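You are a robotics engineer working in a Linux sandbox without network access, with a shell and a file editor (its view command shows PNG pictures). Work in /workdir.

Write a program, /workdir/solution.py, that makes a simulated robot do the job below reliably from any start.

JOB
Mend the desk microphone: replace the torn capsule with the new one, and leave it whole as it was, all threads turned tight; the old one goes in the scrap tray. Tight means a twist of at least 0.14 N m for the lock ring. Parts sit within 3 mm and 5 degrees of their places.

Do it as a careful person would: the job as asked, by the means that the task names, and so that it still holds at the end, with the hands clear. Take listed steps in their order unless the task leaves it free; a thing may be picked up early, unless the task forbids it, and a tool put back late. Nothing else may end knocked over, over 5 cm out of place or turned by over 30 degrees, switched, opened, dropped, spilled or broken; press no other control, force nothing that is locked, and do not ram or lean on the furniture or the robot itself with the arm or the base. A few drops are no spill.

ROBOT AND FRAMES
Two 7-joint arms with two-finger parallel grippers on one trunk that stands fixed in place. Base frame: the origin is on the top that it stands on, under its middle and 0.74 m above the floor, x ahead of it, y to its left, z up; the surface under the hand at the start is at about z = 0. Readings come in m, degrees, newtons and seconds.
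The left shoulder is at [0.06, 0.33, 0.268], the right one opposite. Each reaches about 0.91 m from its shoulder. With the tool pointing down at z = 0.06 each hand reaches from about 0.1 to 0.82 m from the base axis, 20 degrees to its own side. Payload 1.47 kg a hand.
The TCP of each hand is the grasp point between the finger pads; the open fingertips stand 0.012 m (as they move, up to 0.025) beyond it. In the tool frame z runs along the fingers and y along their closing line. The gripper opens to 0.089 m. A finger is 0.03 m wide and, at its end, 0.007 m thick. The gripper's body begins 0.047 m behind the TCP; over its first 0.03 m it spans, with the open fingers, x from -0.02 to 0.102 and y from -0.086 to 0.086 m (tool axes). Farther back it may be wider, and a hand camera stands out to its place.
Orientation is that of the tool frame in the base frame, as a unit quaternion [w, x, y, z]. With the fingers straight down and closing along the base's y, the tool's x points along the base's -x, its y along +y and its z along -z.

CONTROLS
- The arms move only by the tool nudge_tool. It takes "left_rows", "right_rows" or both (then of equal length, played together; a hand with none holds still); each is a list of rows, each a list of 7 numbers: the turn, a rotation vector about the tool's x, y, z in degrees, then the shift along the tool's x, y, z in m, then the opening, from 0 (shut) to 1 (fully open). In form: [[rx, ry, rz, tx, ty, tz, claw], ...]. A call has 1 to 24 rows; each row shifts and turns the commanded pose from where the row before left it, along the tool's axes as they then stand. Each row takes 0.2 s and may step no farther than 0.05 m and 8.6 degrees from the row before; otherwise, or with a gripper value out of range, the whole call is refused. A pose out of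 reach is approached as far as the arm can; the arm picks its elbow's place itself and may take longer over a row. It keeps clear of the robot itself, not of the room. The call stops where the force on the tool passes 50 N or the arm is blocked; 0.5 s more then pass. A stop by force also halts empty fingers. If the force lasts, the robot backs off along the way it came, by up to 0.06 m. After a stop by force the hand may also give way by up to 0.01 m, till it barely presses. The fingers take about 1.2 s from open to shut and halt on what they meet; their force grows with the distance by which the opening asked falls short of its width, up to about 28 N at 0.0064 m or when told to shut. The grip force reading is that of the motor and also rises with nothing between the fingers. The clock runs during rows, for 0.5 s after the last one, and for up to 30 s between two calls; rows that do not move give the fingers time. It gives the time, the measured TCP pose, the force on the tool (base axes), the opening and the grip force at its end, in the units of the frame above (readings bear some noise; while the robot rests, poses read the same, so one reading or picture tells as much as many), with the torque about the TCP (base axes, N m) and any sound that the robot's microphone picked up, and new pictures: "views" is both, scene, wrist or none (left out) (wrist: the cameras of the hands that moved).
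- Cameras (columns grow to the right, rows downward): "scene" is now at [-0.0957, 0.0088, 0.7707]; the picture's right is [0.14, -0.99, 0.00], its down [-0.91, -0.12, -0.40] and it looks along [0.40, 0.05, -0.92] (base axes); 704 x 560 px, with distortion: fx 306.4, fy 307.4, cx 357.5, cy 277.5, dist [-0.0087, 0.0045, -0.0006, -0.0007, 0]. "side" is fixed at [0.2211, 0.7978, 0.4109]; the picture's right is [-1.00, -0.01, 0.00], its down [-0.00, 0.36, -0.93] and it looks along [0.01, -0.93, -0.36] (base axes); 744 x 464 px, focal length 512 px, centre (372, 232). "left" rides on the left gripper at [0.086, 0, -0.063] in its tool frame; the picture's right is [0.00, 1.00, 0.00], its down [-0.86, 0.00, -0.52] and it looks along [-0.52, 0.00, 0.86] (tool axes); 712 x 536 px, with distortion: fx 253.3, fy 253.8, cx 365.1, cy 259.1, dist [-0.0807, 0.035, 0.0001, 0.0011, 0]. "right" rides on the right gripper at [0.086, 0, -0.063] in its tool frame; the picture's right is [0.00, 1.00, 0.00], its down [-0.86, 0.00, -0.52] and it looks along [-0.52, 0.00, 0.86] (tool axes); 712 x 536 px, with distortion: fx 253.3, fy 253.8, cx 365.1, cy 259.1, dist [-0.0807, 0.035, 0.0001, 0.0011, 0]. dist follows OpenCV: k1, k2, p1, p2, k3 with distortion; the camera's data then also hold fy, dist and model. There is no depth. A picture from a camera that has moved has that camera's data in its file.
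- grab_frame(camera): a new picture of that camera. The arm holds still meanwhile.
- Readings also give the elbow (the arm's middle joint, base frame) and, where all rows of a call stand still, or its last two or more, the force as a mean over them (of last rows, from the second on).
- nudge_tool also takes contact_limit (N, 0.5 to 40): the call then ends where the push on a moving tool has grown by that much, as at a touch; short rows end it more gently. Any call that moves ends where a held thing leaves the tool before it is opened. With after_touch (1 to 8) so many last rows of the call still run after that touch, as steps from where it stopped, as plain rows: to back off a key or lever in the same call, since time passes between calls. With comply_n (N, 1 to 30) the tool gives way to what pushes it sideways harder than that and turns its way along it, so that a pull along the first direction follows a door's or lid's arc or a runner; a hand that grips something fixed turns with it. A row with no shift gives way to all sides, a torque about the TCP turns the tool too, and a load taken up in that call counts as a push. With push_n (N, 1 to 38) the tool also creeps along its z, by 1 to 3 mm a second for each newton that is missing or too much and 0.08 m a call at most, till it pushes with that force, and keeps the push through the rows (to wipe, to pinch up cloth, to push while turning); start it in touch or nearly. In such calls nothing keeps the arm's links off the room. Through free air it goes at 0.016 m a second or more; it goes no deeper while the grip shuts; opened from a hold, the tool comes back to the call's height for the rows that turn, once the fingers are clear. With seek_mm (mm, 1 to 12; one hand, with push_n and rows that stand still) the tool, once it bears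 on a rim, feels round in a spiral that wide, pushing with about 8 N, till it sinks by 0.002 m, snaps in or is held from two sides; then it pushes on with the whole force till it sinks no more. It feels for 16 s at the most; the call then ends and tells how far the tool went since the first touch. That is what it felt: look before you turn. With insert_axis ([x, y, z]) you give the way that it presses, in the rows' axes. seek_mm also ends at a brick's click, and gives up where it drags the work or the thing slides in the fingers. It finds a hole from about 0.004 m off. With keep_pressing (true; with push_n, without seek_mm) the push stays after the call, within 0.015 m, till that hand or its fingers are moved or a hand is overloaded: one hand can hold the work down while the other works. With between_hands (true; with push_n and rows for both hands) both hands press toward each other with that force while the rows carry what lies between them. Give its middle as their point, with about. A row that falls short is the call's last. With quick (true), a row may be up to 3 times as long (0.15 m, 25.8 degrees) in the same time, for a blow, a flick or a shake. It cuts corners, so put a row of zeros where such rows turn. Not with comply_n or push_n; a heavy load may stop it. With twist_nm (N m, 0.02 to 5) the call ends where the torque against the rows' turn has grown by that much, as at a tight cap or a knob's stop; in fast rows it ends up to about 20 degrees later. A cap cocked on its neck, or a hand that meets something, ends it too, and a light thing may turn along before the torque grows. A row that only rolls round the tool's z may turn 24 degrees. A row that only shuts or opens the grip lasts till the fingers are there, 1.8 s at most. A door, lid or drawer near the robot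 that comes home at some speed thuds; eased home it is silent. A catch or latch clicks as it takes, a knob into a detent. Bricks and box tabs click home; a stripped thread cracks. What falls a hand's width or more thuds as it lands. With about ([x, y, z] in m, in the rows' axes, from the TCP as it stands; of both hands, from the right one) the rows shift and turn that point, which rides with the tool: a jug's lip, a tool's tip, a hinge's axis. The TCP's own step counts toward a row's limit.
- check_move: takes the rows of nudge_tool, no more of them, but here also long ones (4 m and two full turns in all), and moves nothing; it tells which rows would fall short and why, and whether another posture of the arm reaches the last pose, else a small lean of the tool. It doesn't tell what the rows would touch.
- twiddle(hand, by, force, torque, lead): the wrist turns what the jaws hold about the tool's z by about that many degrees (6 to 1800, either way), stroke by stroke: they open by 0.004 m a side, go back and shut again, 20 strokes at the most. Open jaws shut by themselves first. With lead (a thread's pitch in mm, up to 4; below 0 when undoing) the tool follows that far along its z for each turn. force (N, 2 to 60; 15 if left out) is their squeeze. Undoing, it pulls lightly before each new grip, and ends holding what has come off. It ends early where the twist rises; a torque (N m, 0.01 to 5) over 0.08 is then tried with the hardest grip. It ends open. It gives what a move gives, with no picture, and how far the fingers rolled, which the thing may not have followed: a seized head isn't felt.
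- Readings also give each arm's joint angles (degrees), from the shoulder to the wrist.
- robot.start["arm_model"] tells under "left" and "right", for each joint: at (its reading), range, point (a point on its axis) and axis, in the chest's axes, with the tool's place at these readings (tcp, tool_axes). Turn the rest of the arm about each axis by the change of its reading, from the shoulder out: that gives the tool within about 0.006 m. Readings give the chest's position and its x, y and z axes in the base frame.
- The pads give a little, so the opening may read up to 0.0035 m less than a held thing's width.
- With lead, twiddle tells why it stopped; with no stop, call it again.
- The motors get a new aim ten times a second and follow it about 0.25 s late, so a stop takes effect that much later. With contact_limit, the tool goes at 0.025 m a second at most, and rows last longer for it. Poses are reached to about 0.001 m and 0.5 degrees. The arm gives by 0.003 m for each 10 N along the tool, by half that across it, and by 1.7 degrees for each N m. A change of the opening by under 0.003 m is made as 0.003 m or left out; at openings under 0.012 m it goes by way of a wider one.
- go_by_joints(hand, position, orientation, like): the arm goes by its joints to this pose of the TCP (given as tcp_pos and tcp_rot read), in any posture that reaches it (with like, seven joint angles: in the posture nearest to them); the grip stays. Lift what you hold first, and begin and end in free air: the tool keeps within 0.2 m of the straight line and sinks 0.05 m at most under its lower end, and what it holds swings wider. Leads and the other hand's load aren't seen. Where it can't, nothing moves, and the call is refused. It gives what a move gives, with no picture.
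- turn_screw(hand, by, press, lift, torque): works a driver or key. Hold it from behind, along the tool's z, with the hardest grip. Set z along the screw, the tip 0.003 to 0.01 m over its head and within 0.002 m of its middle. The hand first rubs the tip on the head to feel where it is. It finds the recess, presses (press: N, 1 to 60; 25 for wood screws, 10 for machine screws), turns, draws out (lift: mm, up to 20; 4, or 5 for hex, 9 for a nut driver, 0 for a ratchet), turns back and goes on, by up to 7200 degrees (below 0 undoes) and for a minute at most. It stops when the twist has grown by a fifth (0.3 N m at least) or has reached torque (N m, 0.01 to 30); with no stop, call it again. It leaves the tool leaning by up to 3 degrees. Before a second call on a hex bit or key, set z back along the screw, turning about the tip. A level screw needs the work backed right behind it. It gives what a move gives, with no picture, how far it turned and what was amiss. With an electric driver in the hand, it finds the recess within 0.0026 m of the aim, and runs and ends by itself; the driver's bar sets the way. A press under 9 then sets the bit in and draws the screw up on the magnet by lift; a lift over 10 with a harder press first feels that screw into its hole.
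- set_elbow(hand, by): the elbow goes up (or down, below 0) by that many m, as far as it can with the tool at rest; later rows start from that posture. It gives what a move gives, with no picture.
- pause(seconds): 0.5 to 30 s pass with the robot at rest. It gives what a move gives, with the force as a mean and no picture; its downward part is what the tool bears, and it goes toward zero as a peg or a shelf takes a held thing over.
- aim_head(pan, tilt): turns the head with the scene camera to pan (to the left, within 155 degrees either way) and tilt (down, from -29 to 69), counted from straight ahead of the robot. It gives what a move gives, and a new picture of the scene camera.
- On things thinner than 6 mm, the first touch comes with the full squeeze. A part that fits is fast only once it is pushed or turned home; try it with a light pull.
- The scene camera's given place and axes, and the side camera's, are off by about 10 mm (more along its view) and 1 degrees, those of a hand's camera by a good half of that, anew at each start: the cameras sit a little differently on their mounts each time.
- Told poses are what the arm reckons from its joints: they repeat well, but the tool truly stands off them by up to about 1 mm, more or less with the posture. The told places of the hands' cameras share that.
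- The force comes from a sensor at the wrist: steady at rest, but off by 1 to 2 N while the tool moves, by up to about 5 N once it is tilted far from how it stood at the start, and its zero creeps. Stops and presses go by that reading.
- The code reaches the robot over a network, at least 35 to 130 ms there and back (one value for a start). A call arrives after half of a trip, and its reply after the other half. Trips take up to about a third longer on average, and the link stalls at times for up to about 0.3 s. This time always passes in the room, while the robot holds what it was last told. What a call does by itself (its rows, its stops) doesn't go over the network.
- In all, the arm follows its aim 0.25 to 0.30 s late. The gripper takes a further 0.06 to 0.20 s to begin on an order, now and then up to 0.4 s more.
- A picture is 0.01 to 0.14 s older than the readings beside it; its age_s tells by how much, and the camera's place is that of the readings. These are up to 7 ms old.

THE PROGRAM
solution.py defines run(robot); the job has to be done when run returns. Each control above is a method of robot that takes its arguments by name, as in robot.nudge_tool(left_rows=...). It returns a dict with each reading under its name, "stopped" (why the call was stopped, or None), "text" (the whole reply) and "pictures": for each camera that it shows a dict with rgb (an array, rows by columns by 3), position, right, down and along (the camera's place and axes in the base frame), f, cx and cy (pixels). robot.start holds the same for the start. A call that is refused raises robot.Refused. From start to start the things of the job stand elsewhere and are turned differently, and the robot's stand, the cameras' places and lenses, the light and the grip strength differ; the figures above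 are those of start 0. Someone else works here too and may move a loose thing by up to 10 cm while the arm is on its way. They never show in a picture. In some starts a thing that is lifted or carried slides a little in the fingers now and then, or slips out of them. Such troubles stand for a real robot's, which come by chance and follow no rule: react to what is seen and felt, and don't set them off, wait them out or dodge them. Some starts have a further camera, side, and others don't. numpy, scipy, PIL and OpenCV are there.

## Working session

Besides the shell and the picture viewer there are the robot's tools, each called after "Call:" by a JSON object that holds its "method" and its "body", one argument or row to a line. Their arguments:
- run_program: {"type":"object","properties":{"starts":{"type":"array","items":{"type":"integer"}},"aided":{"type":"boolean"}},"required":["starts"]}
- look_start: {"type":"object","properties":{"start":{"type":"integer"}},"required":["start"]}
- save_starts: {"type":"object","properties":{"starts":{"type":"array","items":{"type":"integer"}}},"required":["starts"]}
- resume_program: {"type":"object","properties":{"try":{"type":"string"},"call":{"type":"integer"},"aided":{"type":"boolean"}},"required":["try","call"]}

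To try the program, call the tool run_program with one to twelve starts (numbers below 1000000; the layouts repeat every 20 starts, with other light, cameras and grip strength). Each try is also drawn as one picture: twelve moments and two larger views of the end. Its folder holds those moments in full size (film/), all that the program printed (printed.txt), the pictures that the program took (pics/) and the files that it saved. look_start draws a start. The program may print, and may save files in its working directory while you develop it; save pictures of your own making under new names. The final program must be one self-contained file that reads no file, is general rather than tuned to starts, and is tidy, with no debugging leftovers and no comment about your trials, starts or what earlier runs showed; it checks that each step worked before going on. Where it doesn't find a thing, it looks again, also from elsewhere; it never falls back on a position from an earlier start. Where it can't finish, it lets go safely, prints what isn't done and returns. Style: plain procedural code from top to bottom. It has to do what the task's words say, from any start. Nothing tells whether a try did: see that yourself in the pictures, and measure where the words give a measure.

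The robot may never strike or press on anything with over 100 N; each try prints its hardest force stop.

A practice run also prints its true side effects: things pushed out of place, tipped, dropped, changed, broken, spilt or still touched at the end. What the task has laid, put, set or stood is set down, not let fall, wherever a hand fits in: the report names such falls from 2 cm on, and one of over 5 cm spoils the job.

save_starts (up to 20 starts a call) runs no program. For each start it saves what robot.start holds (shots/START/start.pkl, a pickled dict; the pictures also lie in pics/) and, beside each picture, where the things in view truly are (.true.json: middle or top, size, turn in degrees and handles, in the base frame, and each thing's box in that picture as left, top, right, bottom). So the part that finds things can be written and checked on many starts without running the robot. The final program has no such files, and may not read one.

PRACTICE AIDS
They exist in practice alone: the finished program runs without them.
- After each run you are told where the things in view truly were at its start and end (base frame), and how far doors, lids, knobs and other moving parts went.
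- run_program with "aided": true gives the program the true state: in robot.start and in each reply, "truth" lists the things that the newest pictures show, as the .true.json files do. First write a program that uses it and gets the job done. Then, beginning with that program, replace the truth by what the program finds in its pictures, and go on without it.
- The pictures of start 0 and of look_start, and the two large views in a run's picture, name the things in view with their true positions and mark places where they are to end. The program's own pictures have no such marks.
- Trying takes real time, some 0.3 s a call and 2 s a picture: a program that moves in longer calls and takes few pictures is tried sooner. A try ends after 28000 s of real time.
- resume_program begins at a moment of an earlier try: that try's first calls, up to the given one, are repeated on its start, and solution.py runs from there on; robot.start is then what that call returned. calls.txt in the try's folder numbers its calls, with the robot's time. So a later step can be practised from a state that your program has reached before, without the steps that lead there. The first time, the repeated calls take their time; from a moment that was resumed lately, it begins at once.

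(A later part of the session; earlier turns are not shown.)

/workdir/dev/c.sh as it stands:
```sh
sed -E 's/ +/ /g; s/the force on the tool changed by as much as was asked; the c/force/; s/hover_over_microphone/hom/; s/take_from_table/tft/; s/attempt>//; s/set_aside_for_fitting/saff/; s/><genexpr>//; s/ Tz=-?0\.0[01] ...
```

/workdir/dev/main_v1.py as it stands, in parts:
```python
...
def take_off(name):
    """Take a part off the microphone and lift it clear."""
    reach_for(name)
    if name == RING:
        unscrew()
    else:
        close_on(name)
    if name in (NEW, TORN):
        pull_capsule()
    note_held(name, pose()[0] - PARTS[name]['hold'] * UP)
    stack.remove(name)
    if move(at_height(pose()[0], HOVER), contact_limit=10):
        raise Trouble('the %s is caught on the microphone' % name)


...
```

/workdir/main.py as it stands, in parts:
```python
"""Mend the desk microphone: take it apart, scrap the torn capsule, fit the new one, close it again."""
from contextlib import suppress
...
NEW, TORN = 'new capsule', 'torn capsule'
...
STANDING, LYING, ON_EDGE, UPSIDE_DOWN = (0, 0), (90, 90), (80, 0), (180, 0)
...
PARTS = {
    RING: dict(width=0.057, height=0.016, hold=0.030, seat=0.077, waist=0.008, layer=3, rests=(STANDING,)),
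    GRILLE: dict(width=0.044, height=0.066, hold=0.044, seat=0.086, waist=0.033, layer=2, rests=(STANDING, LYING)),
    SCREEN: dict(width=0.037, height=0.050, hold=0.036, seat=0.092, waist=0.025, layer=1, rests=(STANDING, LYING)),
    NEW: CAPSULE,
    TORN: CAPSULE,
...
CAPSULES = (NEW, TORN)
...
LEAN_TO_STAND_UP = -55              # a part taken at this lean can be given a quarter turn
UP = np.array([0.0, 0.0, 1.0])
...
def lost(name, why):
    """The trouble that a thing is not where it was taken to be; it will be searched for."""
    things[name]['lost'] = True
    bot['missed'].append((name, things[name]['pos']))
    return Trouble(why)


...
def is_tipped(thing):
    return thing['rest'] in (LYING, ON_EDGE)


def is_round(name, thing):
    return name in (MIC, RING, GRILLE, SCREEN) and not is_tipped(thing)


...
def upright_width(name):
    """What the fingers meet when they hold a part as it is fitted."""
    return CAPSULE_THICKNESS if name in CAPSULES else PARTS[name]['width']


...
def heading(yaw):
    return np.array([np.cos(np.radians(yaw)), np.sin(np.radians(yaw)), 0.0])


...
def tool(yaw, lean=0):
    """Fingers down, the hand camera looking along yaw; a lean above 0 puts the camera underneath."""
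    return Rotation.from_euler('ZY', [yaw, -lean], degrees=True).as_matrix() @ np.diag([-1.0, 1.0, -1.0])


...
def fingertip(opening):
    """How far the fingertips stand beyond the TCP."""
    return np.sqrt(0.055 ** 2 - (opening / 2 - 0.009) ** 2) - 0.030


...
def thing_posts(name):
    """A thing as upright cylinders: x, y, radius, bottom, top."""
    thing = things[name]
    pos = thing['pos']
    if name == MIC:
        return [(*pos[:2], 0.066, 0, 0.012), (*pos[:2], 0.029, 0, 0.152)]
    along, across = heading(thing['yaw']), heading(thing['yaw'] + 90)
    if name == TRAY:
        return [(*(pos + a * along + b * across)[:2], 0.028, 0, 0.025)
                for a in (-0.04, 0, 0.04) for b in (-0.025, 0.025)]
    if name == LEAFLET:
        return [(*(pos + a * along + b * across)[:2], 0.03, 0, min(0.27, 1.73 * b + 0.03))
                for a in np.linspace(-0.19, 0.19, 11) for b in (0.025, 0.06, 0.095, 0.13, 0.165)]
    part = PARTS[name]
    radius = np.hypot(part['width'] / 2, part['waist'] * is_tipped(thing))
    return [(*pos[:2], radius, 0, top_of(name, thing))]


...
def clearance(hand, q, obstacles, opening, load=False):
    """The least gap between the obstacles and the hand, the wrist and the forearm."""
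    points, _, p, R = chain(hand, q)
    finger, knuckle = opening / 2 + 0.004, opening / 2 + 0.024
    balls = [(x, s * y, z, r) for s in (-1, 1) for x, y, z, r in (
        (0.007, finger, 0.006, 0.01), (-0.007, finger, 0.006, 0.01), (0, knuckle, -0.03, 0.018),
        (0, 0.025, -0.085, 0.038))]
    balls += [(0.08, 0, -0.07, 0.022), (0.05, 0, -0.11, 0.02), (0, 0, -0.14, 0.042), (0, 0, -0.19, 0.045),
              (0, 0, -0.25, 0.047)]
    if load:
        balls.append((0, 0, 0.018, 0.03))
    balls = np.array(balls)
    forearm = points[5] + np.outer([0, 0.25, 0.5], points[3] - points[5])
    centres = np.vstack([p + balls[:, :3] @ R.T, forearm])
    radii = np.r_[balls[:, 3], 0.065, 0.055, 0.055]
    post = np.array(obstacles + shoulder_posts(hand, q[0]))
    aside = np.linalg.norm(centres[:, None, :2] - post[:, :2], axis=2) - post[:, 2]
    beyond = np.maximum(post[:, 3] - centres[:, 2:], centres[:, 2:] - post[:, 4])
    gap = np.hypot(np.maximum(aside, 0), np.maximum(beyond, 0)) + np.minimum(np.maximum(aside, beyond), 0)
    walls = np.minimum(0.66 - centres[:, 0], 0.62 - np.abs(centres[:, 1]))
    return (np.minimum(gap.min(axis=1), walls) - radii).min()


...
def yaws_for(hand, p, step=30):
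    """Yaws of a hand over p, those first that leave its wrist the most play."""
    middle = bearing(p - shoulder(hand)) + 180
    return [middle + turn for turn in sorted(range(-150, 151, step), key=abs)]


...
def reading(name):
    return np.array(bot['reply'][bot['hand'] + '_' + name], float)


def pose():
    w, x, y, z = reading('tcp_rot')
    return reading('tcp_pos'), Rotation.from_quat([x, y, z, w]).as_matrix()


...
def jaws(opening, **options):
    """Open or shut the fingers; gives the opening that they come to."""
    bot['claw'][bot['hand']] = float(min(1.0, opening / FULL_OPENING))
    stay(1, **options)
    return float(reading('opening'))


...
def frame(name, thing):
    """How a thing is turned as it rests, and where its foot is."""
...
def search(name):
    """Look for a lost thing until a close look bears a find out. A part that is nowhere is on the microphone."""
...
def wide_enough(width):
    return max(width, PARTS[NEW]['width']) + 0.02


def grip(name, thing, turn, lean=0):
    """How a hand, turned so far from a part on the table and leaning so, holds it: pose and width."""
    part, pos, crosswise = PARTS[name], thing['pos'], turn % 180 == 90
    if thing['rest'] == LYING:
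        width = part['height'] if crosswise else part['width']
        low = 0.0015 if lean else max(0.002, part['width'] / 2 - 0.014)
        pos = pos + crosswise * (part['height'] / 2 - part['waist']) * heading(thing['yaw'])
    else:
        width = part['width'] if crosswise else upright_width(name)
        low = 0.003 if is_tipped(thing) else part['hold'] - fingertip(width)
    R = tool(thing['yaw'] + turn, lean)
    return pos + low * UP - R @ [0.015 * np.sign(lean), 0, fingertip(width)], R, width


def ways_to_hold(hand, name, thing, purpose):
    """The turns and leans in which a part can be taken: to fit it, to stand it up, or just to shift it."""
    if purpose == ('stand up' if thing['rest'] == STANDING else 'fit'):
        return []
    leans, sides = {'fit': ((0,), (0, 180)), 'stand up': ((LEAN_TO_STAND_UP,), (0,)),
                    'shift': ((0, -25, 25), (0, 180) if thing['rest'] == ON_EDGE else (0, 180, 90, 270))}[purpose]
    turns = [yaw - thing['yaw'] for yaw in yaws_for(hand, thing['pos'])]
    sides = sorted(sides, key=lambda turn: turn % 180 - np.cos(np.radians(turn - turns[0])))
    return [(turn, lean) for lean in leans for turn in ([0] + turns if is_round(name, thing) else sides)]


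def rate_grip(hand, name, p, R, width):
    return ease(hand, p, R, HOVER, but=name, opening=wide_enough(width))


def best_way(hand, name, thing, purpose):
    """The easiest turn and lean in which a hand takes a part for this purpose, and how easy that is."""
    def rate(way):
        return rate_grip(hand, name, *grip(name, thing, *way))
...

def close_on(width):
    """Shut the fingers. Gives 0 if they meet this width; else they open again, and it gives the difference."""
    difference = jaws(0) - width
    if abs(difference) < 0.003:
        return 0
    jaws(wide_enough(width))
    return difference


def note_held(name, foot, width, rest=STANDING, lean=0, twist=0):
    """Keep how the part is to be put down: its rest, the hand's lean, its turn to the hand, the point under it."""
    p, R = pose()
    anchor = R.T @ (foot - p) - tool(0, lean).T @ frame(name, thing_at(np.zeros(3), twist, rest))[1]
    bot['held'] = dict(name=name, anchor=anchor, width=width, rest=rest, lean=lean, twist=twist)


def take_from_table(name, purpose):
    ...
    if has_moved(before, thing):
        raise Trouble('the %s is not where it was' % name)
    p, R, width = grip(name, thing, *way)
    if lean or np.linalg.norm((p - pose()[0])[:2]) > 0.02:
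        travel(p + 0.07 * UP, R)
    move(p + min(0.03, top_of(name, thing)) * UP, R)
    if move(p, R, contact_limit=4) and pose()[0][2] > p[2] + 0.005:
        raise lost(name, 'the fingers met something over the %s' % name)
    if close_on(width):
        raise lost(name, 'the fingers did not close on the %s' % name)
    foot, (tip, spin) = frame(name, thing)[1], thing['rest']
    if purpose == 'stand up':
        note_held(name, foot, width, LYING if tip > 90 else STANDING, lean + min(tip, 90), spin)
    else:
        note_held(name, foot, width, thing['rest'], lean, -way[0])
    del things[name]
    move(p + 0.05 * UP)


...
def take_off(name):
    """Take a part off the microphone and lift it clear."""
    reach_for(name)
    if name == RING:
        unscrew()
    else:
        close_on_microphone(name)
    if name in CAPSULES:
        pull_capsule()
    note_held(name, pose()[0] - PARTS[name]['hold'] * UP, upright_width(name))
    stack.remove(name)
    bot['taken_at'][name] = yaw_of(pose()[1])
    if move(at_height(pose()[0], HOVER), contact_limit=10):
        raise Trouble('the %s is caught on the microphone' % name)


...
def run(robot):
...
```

```bash
cd /workdir && cp main.py /tmp/main_keep.py && cat > /tmp/var.py <<'EOF'
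import subprocess,shutil
base=open('/tmp/main_keep.py').read()
def rep(s,a,b):
    assert s.count(a)==1,a
    return s.replace(a,b)
def turns(s): return rep(s,"(0, 180) if thing['rest'] == ON_EDGE else (0, 180, 90, 270))}","(0, 180, 90, 270, 30, 150, 210, 330, 60, 120, 240, 300))}")
def t4(s): return rep(s,"(0, 180) if thing['rest'] == ON_EDGE else (0, 180, 90, 270))}","(0, 180, 90, 270))}")
def leans(s): return rep(s,"'shift': ((0, -25, 25),","'shift': ((0, -25, 25, -45, 45),")
def narrow(s): return rep(s,"return max(width, PARTS[NEW]['width']) + 0.02","return width + 0.02")
def mic(s): return rep(s,"(*pos[:2], 0.029, 0, 0.152)]","(*pos[:2], 0.029, 0, 0.152 if stack else 0.106)]")
def thin(s): return rep(s,"(0.007, finger, 0.006, 0.01), (-0.007, finger, 0.006, 0.01),","(0.009, finger, 0.012, 0.006), (-0.009, finger, 0.012, 0.006), (0, finger + 0.004, -0.002, 0.013),")
for names in (['t4'],['turns'],['leans'],['narrow'],['thin'],['mic'],['t4','leans','narrow'],['turns','leans'],['turns','leans','narrow','mic']):
    s=base
    for n in names: s=globals()[n](s)
    open('/workdir/main.py','w').write(s)
    print(names,subprocess.run(['python3','dev/mc.py'],capture_output=True,text=True).stdout.strip().replace('microphone ',''),flush=True)
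open('/workdir/main.py','w').write(base)
EOF
python3 /tmp/var.py; cmp main.py /tmp/main_keep.py
```

```text
['t4'] ok 0.71 lying 0.73 {'new capsule': '1/17', 'mesh grille': '8/32', 'scrap tray': '6/26', 'arm': '13/33', 'body': '26/90', 'mast': '14/35', 'leaflet': '14/26', 'lock ring': '4/27', 'pop screen': '1/14'}
['turns'] ok 0.89 lying 0.89 {'lock ring': '0/27', 'scrap tray': '0/26', 'mesh grille': '1/32', 'new capsule': '0/17', 'mast': '8/35', 'body': '8/90', 'leaflet': '8/26', 'arm': '9/33', 'pop screen': '0/14'}
['leans'] ok 0.68 lying 0.8 {'lock ring': '6/27', 'scrap tray': '6/26', 'mesh grille': '12/32', 'new capsule': '3/17', 'leaflet': '14/26', 'arm': '9/33', 'mast': '12/35', 'pop screen': '5/14', 'body': '28/90'}
['narrow'] ok 0.65 lying 0.73 {'arm': '13/33', 'body': '31/90', 'scrap tray': '6/26', 'new capsule': '3/17', 'mesh grille': '14/32', 'lock ring': '6/27', 'leaflet': '14/26', 'mast': '12/35', 'pop screen': '6/14'}
['thin'] ok 0.61 lying 0.73 {'mast': '14/35', 'leaflet': '14/26', 'new capsule': '4/17', 'scrap tray': '8/26', 'body': '38/90', 'arm': '13/33', 'pop screen': '6/14', 'mesh grille': '13/32', 'lock ring': '6/27'}
['mic'] ok 0.63 lying 0.73 {'body': '31/90', 'arm': '13/33', 'mast': '14/35', 'mesh grille': '14/32', 'pop screen': '6/14', 'lock ring': '8/27', 'leaflet': '14/26', 'new capsule': '3/17', 'scrap tray': '8/26'}
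['t4', 'leans', 'narrow'] ok 0.8 lying 0.8 {'mesh grille': '6/32', 'leaflet': '14/26', 'scrap tray': '4/26', 'lock ring': '2/27', 'body': '18/90', 'pop screen': '0/14', 'arm': '8/33', 'mast': '8/35', 'new capsule': '1/17'}
['turns', 'leans'] ok 0.93 lying 0.93 {'lock ring': '0/27', 'mast': '5/35', 'pop screen': '0/14', 'mesh grille': '1/32', 'scrap tray': '0/26', 'new capsule': '0/17', 'body': '6/90', 'arm': '5/33', 'leaflet': '5/26'}
['turns', 'leans', 'narrow', 'mic'] ok 0.94 lying 0.93 {'leaflet': '5/26', 'new capsule': '0/17', 'body': '3/90', 'lock ring': '0/27', 'mesh grille': '1/32', 'scrap tray': '0/26', 'pop screen': '0/14', 'arm': '5/33', 'mast': '5/35'}
```

```bash
cd /workdir && python3 - <<'EOF'
s=open('main.py').read()
def rep(a,b):
    global s
    assert s.count(a)==1,(s.count(a),a)
    s=s.replace(a,b)
a=s.index('def grip(name, thing, turn, lean=0):'); b=s.index('def rate_grip(')
s=s[:a]+'''def grip(name, thing, turn, lean=0):
    """How a hand, turned so far from a part on the table and leaning so, holds it: pose and width."""
    part, pos, crosswise = PARTS[name], thing['pos'], 45 < turn % 180 < 135
    width = part['width'] if crosswise or thing['rest'] == LYING else upright_width(name)
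    low = part['hold'] - fingertip(width)
    if is_tipped(thing):
        low = 0.0015 if lean else max(0.002, part['width'] / 2 - 0.014)
        if crosswise:
            width, pos = part['height'], pos + (part['height'] / 2 - part['waist']) * heading(thing['yaw'])
    R = tool(thing['yaw'] + turn, lean)
    return pos + low * UP - R @ [0.015 * np.sign(lean), 0, fingertip(width)], R, width


def ways_to_hold(hand, name, thing, purpose):
    """The turns and leans in which a part can be taken: to fit it, to stand it up, or just to shift it.
    The plainest come first."""
    if purpose == ('stand up' if thing['rest'] == STANDING else 'fit'):
        return []
    leans, step = {'fit': ((0,), 180), 'stand up': ((LEAN_TO_STAND_UP,), 360),
                   'shift': ((0, -25, 25, -45, 45), 30 if name in CAPSULES else 90)}[purpose]
    easy = [yaw - thing['yaw'] for yaw in yaws_for(hand, thing['pos'])]
    if is_round(name, thing):
        return [(turn, lean) for lean in leans for turn in [0] + easy]

    def awkwardness(way):
        turn, lean = way
        return abs(lean) + 30 * (turn % 90 > 0) + 5 * (45 < turn % 180 < 135) - np.cos(np.radians(turn - easy[0]))

    return sorted(((turn, lean) for lean in leans for turn in range(0, 360, step)), key=awkwardness)


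'''+s[b:]
rep('''def close_on(width):
    """Shut the fingers. Gives 0 if they meet this width; else they open again, and it gives the difference."""
    difference = jaws(0) - width
    if abs(difference) < 0.003:
        return 0
''','''def close_on(width, any_way=False):
    """Shut the fingers. Gives 0 if they meet this width; else they open again, and it gives the difference."""
    difference = jaws(0) - width
    if abs(difference) < 0.003 or any_way and width + difference > 0.006:
        return 0
''')
rep("""    if close_on(width):
        raise lost(name, 'the fingers did not close on the %s' % name)
    foot, (tip, spin) = frame(name, thing)[1], thing['rest']
""","""    if close_on(width, any_way=name in CAPSULES and purpose == 'shift'):
        raise lost(name, 'the fingers did not close on the %s' % name)
    foot, (tip, spin) = frame(name, thing)[1], thing['rest']
""")
rep("note_held(name, foot, width, LYING if","note_held(name, foot, LYING if")
rep("note_held(name, foot, width, thing['rest']","note_held(name, foot, thing['rest']")
rep("def note_held(name, foot, width, rest","def note_held(name, foot, rest")
rep("anchor=anchor, width=width, rest=rest","anchor=anchor, width=float(reading('opening')), rest=rest")
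rep("note_held(name, pose()[0] - PARTS[name]['hold'] * UP, upright_width(name))","note_held(name, pose()[0] - PARTS[name]['hold'] * UP)")
open('main.py','w').write(s)
EOF
python3 dev/mc.py; grep -n 'STOP' runs/039_start132/log.txt | grep -v 'changed by as much\|twist\|left the tool' | bash dev/c.sh 200
```

```text
ok 0.91 lying 0.92 {'microphone leaflet': '7/26', 'lock ring': '0/27', 'mesh grille': '1/32', 'new capsule': '0/17', 'scrap tray': '0/26', 'mast': '6/35', 'arm': '6/33', 'microphone body': '8/90', 'pop screen': '0/14'}
269:269 [396] r fit>put_on>feel_way_in push_n=7 seek_mm=4 p=[0.0516 0.1648 0.136 ] y=105 F=[-0.3, -0.5, 1.1] op=0.0122 STOP it sank and bears again, or is held from two sides; the comm 
367:362 [612] r fit>put_on>feel_way_in push_n=7 seek_mm=4 p=[0.0534 0.1645 0.1468] y=160 op=0.056 STOP it sank and bears again, or is held from two sides; the comm 
368:363 [618] r fit>put_on>feel_way_in push_n=7 seek_mm=4 p=[0.0551 0.1635 0.1464] y=160 op=0.056 STOP it sank and bears again, or is held from two sides; the comm 
393:386 [658] r fit>put_on>feel_way_in push_n=7 seek_mm=4 p=[0.0536 0.1649 0.109 ] y=156 op=0.056 STOP it sank and bears again, or is held from two sides; the comm 
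```

```bash
cd /workdir && grep -n '50 N\|past' runs/039_start132/log.txt runs/039_start132/calls.txt | head -5 | cut -c1-200; sed -n '345,396p' runs/039_start132/log.txt | bash dev/c.sh 150 | sed 's/it sank and.*/sank/'
```

```text
Could not screw the lock ring tight yet: the lock ring slipped out of the fingers.
342 [546] r draw_back>jaws p=[0.1701 0.0929 0.0666] y=-105 op=0.0198 
343 [547] r draw_back>rise>move p=[0.1708 0.0928 0.2145] y=-105 op=0.0198 
344 [548] r views_from_the_hand>fly_over>travel>swing p=[0.1701 0.0934 0.2151] y=-105 op=0.0198 
 SEEN lock ring err -1.1 0.7 yaw 0.0 score 0.28 truth [0.198, 0.082, 0.008] tilt 0
346 [549] r look_at>fly_over>travel>swing p=[0.1968 0.0831 0.2149] y=-108 op=0.0198 
 SEEN lock ring err -1.1 0.5 yaw 0.0 score 0.28 truth [0.198, 0.082, 0.008] tilt 0
348 [552] r fit>tft>jaws p=[0.1966 0.0833 0.2148] y=-108 op=0.0771 
349 [554] r fit>tft>travel>swing p=[0.1973 0.0829 0.081 ] y=-0 op=0.0771 
 SEEN lock ring err -2.9 -0.2 yaw 0.0 score 0.36 truth [0.198, 0.082, 0.008] tilt 0
351 [556] r fit>tft>move p=[0.1947 0.0817 0.0458] y=-0 op=0.0771 
352 [557] r fit>tft>move contact_limit=4 p=[0.1951 0.0821 0.0306] y=-0 op=0.0771 
353 [559] r fit>tft>close_on>jaws p=[0.1957 0.0824 0.0311] y=0 F=[0.2, 0.1, 1.3] op=0.057 
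354 [560] r fit>tft>move p=[0.1945 0.081 0.0795] y=0 F=[-0.3, -0.2, -1.1] op=0.057 
355 [563] r put_on>hom>travel>swing p=[0.1148 0.0374 0.2242] y=-102 op=0.057 
356 [566] r put_on>hom>travel>swing p=[0.0509 0.166 0.2157] y=156 op=0.057 
 SEEN microphone body err -0.7 0.1 yaw 0.0 score 0.33 truth [0.052, 0.166, 0.053] tilt 0
 HELD lock ring centre in tool [-2.2 -0.1 22.7] tilt 0 yaw-hand -332
358 [567] r fit>put_on>move p=[0.0507 0.1664 0.2098] y=156 op=0.057 
359 [570] r fit>put_on>move contact_limit=2 p=[0.0501 0.1656 0.167 ] y=156 op=0.057 STOP force 
360 [587] r fit>put_on>feel_way_in push_n=7 seek_mm=4 p=[0.0548 0.1615 0.1612] y=156 F=[-0.8, 5.6, 5.9] Tz=-0.05 op=0.0563 
361 [604] r fit>put_on>feel_way_in push_n=7 seek_mm=4 p=[0.0545 0.1639 0.1593] y=160 F=[-0.8, 1.5, 6.3] op=0.056 
362 [612] r fit>put_on>feel_way_in push_n=7 seek_mm=4 p=[0.0534 0.1645 0.1468] y=160 op=0.056 STOP sank
363 [618] r fit>put_on>feel_way_in push_n=7 seek_mm=4 p=[0.0551 0.1635 0.1464] y=160 op=0.056 STOP sank
364 [620] r fit>put_on>feel_way_in push_n=1 comply_n=1 p=[0.0549 0.1638 0.1463] y=160 F=[-0.5, 0.1, 1.9] op=0.056 
Could not screw the lock ring tight yet: the lock ring does not go onto its seat.
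365 [621] r draw_back>rise>move p=[0.0546 0.1633 0.2133] y=160 F=[-0.2, -0.2, -1.0] op=0.056 
366 [624] r set_aside>put_down>travel>swing p=[0.1704 0.0894 0.2148] y=-105 op=0.056 
367 [625] r set_aside>put_down>travel>move p=[0.1704 0.0901 0.0911] y=-105 op=0.056 
368 [626] r draw_back>set_aside>put_down>move p=[0.1705 0.0884 0.0515] y=-105 op=0.056 
369 [628] r draw_back>set_aside>put_down>move contact_limit=2 p=[0.1703 0.0888 0.0354] y=-105 op=0.056 STOP force 
370 [629] r draw_back>set_aside>put_down>move contact_limit=4 p=[0.1706 0.0889 0.0333] y=-105 op=0.056 STOP force 
371 [630] r draw_back>set_aside>put_down>jaws p=[0.1706 0.0889 0.0333] y=-105 op=0.0813 
372 [632] r set_aside>put_down>rise>move p=[0.1703 0.089 0.082 ] y=-105 op=0.0813 
373 [634] r raise_arm>travel>swing p=[ 0.294 -0.2205 0.6016] y=-155 op=0.0813 
374 [636] r fit>tft>jaws p=[ 0.2942 -0.2205 0.6014] y=-155 op=0.0771 
375 [638] r fit>tft>travel>swing p=[0.1699 0.09 0.0809] y=-105 op=0.0771 
 SEEN lock ring err -0.4 1.9 yaw 0.0 score 0.36 truth [0.171, 0.088, 0.008] tilt 0
377 [639] r fit>tft>move p=[0.171 0.0898 0.0464] y=-104 op=0.0771 
378 [641] r fit>tft>move contact_limit=4 p=[0.1704 0.0906 0.0296] y=-104 op=0.0771 
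379 [643] r fit>tft>close_on>jaws p=[0.1703 0.0905 0.0297] y=-104 op=0.056 
380 [644] r fit>tft>move p=[0.1703 0.0893 0.0803] y=-104 F=[-0.3, -0.1, -1.0] op=0.056 
381 [646] r put_on>hom>travel>swing p=[0.1045 0.039 0.2241] y=-154 op=0.056 
382 [648] r put_on>hom>travel>swing p=[0.0515 0.1664 0.2151] y=156 op=0.056 
 SEEN microphone body err -0.6 -0.4 yaw 0.0 score 0.33 truth [0.052, 0.166, 0.053] tilt 0
 HELD lock ring centre in tool [-1.6 0. 21.1] tilt 0 yaw-hand -326
384 [649] r fit>put_on>move p=[0.0515 0.1657 0.2102] y=156 op=0.056 
385 [652] r fit>put_on>move contact_limit=2 p=[0.0527 0.1664 0.1647] y=156 F=[-0.3, -0.3, -1.1] op=0.056 STOP force 
386 [658] r fit>put_on>feel_way_in push_n=7 seek_mm=4 p=[0.0536 0.1649 0.109 ] y=156 op=0.056 STOP sank
387 [660] r fit>put_on>jaws p=[0.0536 0.1649 0.1089] y=156 op=0.0771 
388 [661] r fit>tighten>grip_ring>jaws p=[0.0536 0.1649 0.1089] y=156 op=0.0771 
389 [662] r fit>tighten>grip_ring>roll p=[0.0538 0.1649 0.1089] y=-129 op=0.0771 
```

```bash
cd /workdir && cat > dev/big.py <<'EOF'
import sys,re,glob
for f in [f for p in sys.argv[2:] for f in sorted(glob.glob(f'/workdir/runs/{p}*/log.txt'))]:
    for l in open(f):
        x=re.search(r'F=\[(.*?)\]',l)
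        if x and max(abs(float(v)) for v in x.group(1).split(','))>float(sys.argv[1]) and 'press_home' not in l or 'STOP' in l and not re.search('changed by as much|twist|left the tool|it sank|snap|torque',l): print(f.split('/')[-2].replace('start',''),l.rstrip())
EOF
python3 dev/big.py 15 039_start132 | bash dev/c.sh 200; sed -n '262,275p' runs/039_start132/log.txt | bash dev/c.sh 150; grep -i 'force\|stop' runs/039_start132/calls.txt | head
```

```text
263 [388] r put_on>hom>travel>swing p=[0.0511 0.1678 0.2151] y=104 op=0.0122 
 SEEN microphone body err -1.0 -0.3 yaw 0.0 score 0.34 truth [0.052, 0.166, 0.053] tilt 0
 HELD new capsule centre in tool [-0.2 0. 18.1] tilt 0 yaw-hand -180
265 [390] r fit>put_on>hom>move p=[0.0513 0.1655 0.1751] y=104 op=0.0122 
 SEEN blade err -0.2 before -1.0
267 [391] r fit>put_on>move p=[0.0507 0.1663 0.1698] y=105 op=0.0122 
268 [393] r fit>put_on>move contact_limit=2 p=[0.0518 0.1658 0.1411] y=105 F=[-0.1, -1.1, -0.7] op=0.0122 STOP force 
269 [396] r fit>put_on>feel_way_in push_n=7 seek_mm=4 p=[0.0516 0.1648 0.136 ] y=105 F=[-0.3, -0.5, 1.1] op=0.0122 STOP it sank and bears again, or is
270 [399] r fit>put_on>press_home push_n=12 comply_n=2 p=[0.0517 0.1651 0.1358] y=105 F=[0.0, -0.4, 10.3] op=0.0122 
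271 [402] r fit>put_on>press_home push_n=20 comply_n=2 p=[0.0518 0.1651 0.1345] y=105 F=[-0.1, -3.4, 21.5] op=0.0122 heard: snap 
272 [404] r fit>put_on>press_home push_n=1 comply_n=1 p=[0.0519 0.165 0.1345] y=105 F=[-0.3, 3.0, -0.3] op=0.0122 
273 [405] r fit>put_on>press_home contact_limit=2.5 p=[0.0519 0.165 0.1345] y=105 op=0.0122 STOP force 
274 [407] r fit>put_on>jaws p=[0.0519 0.164 0.1346] y=105 op=0.048 
275 [408] r fit>is_seated>move p=[0.0504 0.1658 0.1796] y=105 op=0.048 
```

```bash
cd /workdir && grep -n 'STOP' runs/039_start132/log.txt | grep -v 'contact_limit\|seek_mm\|twist_nm' | bash dev/c.sh 200; grep -n -B6 -A3 DROPPED runs/039_start132/log.txt | grep -i 'dropped' | cut -c1-150; head -3 runs/039_start132/calls.txt; ls runs/039_start132; cut -d' ' -f3- runs/039_start132/calls.txt | sed 's/[0-9.]*//g' | sort | uniq -c | sort -rn | head
```

```text
31:34 [53] r prepare>make_ready>tft>move p=[0.2724 0.0781 0.0821] y=-118 op=0.0 STOP the held thing left the tool 
286:286 [426] r fit>tft>move p=[0.11 0.0004 0.07 ] y=-149 op=0.0349 STOP the held thing left the tool 
344:341 [544] r fit>tft>move p=[0.1701 0.0928 0.0666] y=-105 op=0.0 STOP the held thing left the tool 
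30:DROPPED new capsule in prepare>make_ready>take_from_table>move at [0.27 0.08 0.08] []
285:DROPPED pop screen in fit>take_from_table>take_from_table>move at [0.11 0.   0.07] []
343:DROPPED lock ring in fit>take_from_table>take_from_table>move at [0.17 0.09 0.07] []
1 1.5 s nudge_tool
2 4.8 s go_by_joints
3 6.1 s nudge_tool
calls.txt
film
film.png
log.txt
meta_006_scene.pkl
meta_007_scene.pkl
meta_010_right.pkl
meta_014_right.pkl
meta_019_right.pkl
meta_021_right.pkl
meta_024_right.pkl
meta_027_right.pkl
meta_030_right.pkl
meta_040_right.pkl
meta_042_right.pkl
meta_045_right.pkl
meta_056_right.pkl
meta_059_right.pkl
meta_073_right.pkl
meta_079_right.pkl
meta_206_right.pkl
meta_219_right.pkl
meta_233_right.pkl
meta_235_right.pkl
meta_238_right.pkl
meta_240_right.pkl
meta_247_right.pkl
meta_254_right.pkl
meta_255_right.pkl
meta_258_right.pkl
meta_265_right.pkl
meta_267_right.pkl
meta_282_right.pkl
meta_291_right.pkl
meta_293_right.pkl
meta_296_right.pkl
meta_303_right.pkl
meta_317_right.pkl
meta_324_right.pkl
meta_337_right.pkl
meta_346_right.pkl
meta_348_right.pkl
meta_351_right.pkl
meta_358_right.pkl
meta_377_right.pkl
meta_384_right.pkl
pics
printed.txt
solution.py
    341 s nudge_tool
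     65 s go_by_joints
     41 s grab_frame
      1 s pause
      1 s aim_head
```

```bash
cd /workdir; ls; ls dev; wc -l main.py; cat solution.py
```

```text
__pycache__
dev
main.py
my
pics
runs
shots
solution.py
start0
__pycache__
base.py
big.py
brief.py
c.sh
data.py
kin.py
layouts.py
main_v1.py
main_v2.py
main_v3.py
main_v4.py
mc.py
mock.py
mont.py
reg.py
reg2.py
sol_dev.py
tab.py
vis.py
wrap.py
1377 main.py
import sys; sys.path.insert(0,'/workdir/dev'); import wrap
wrap.watch(); wrap.LINES = 2; wrap.DROPS = 4; run = wrap.run
```

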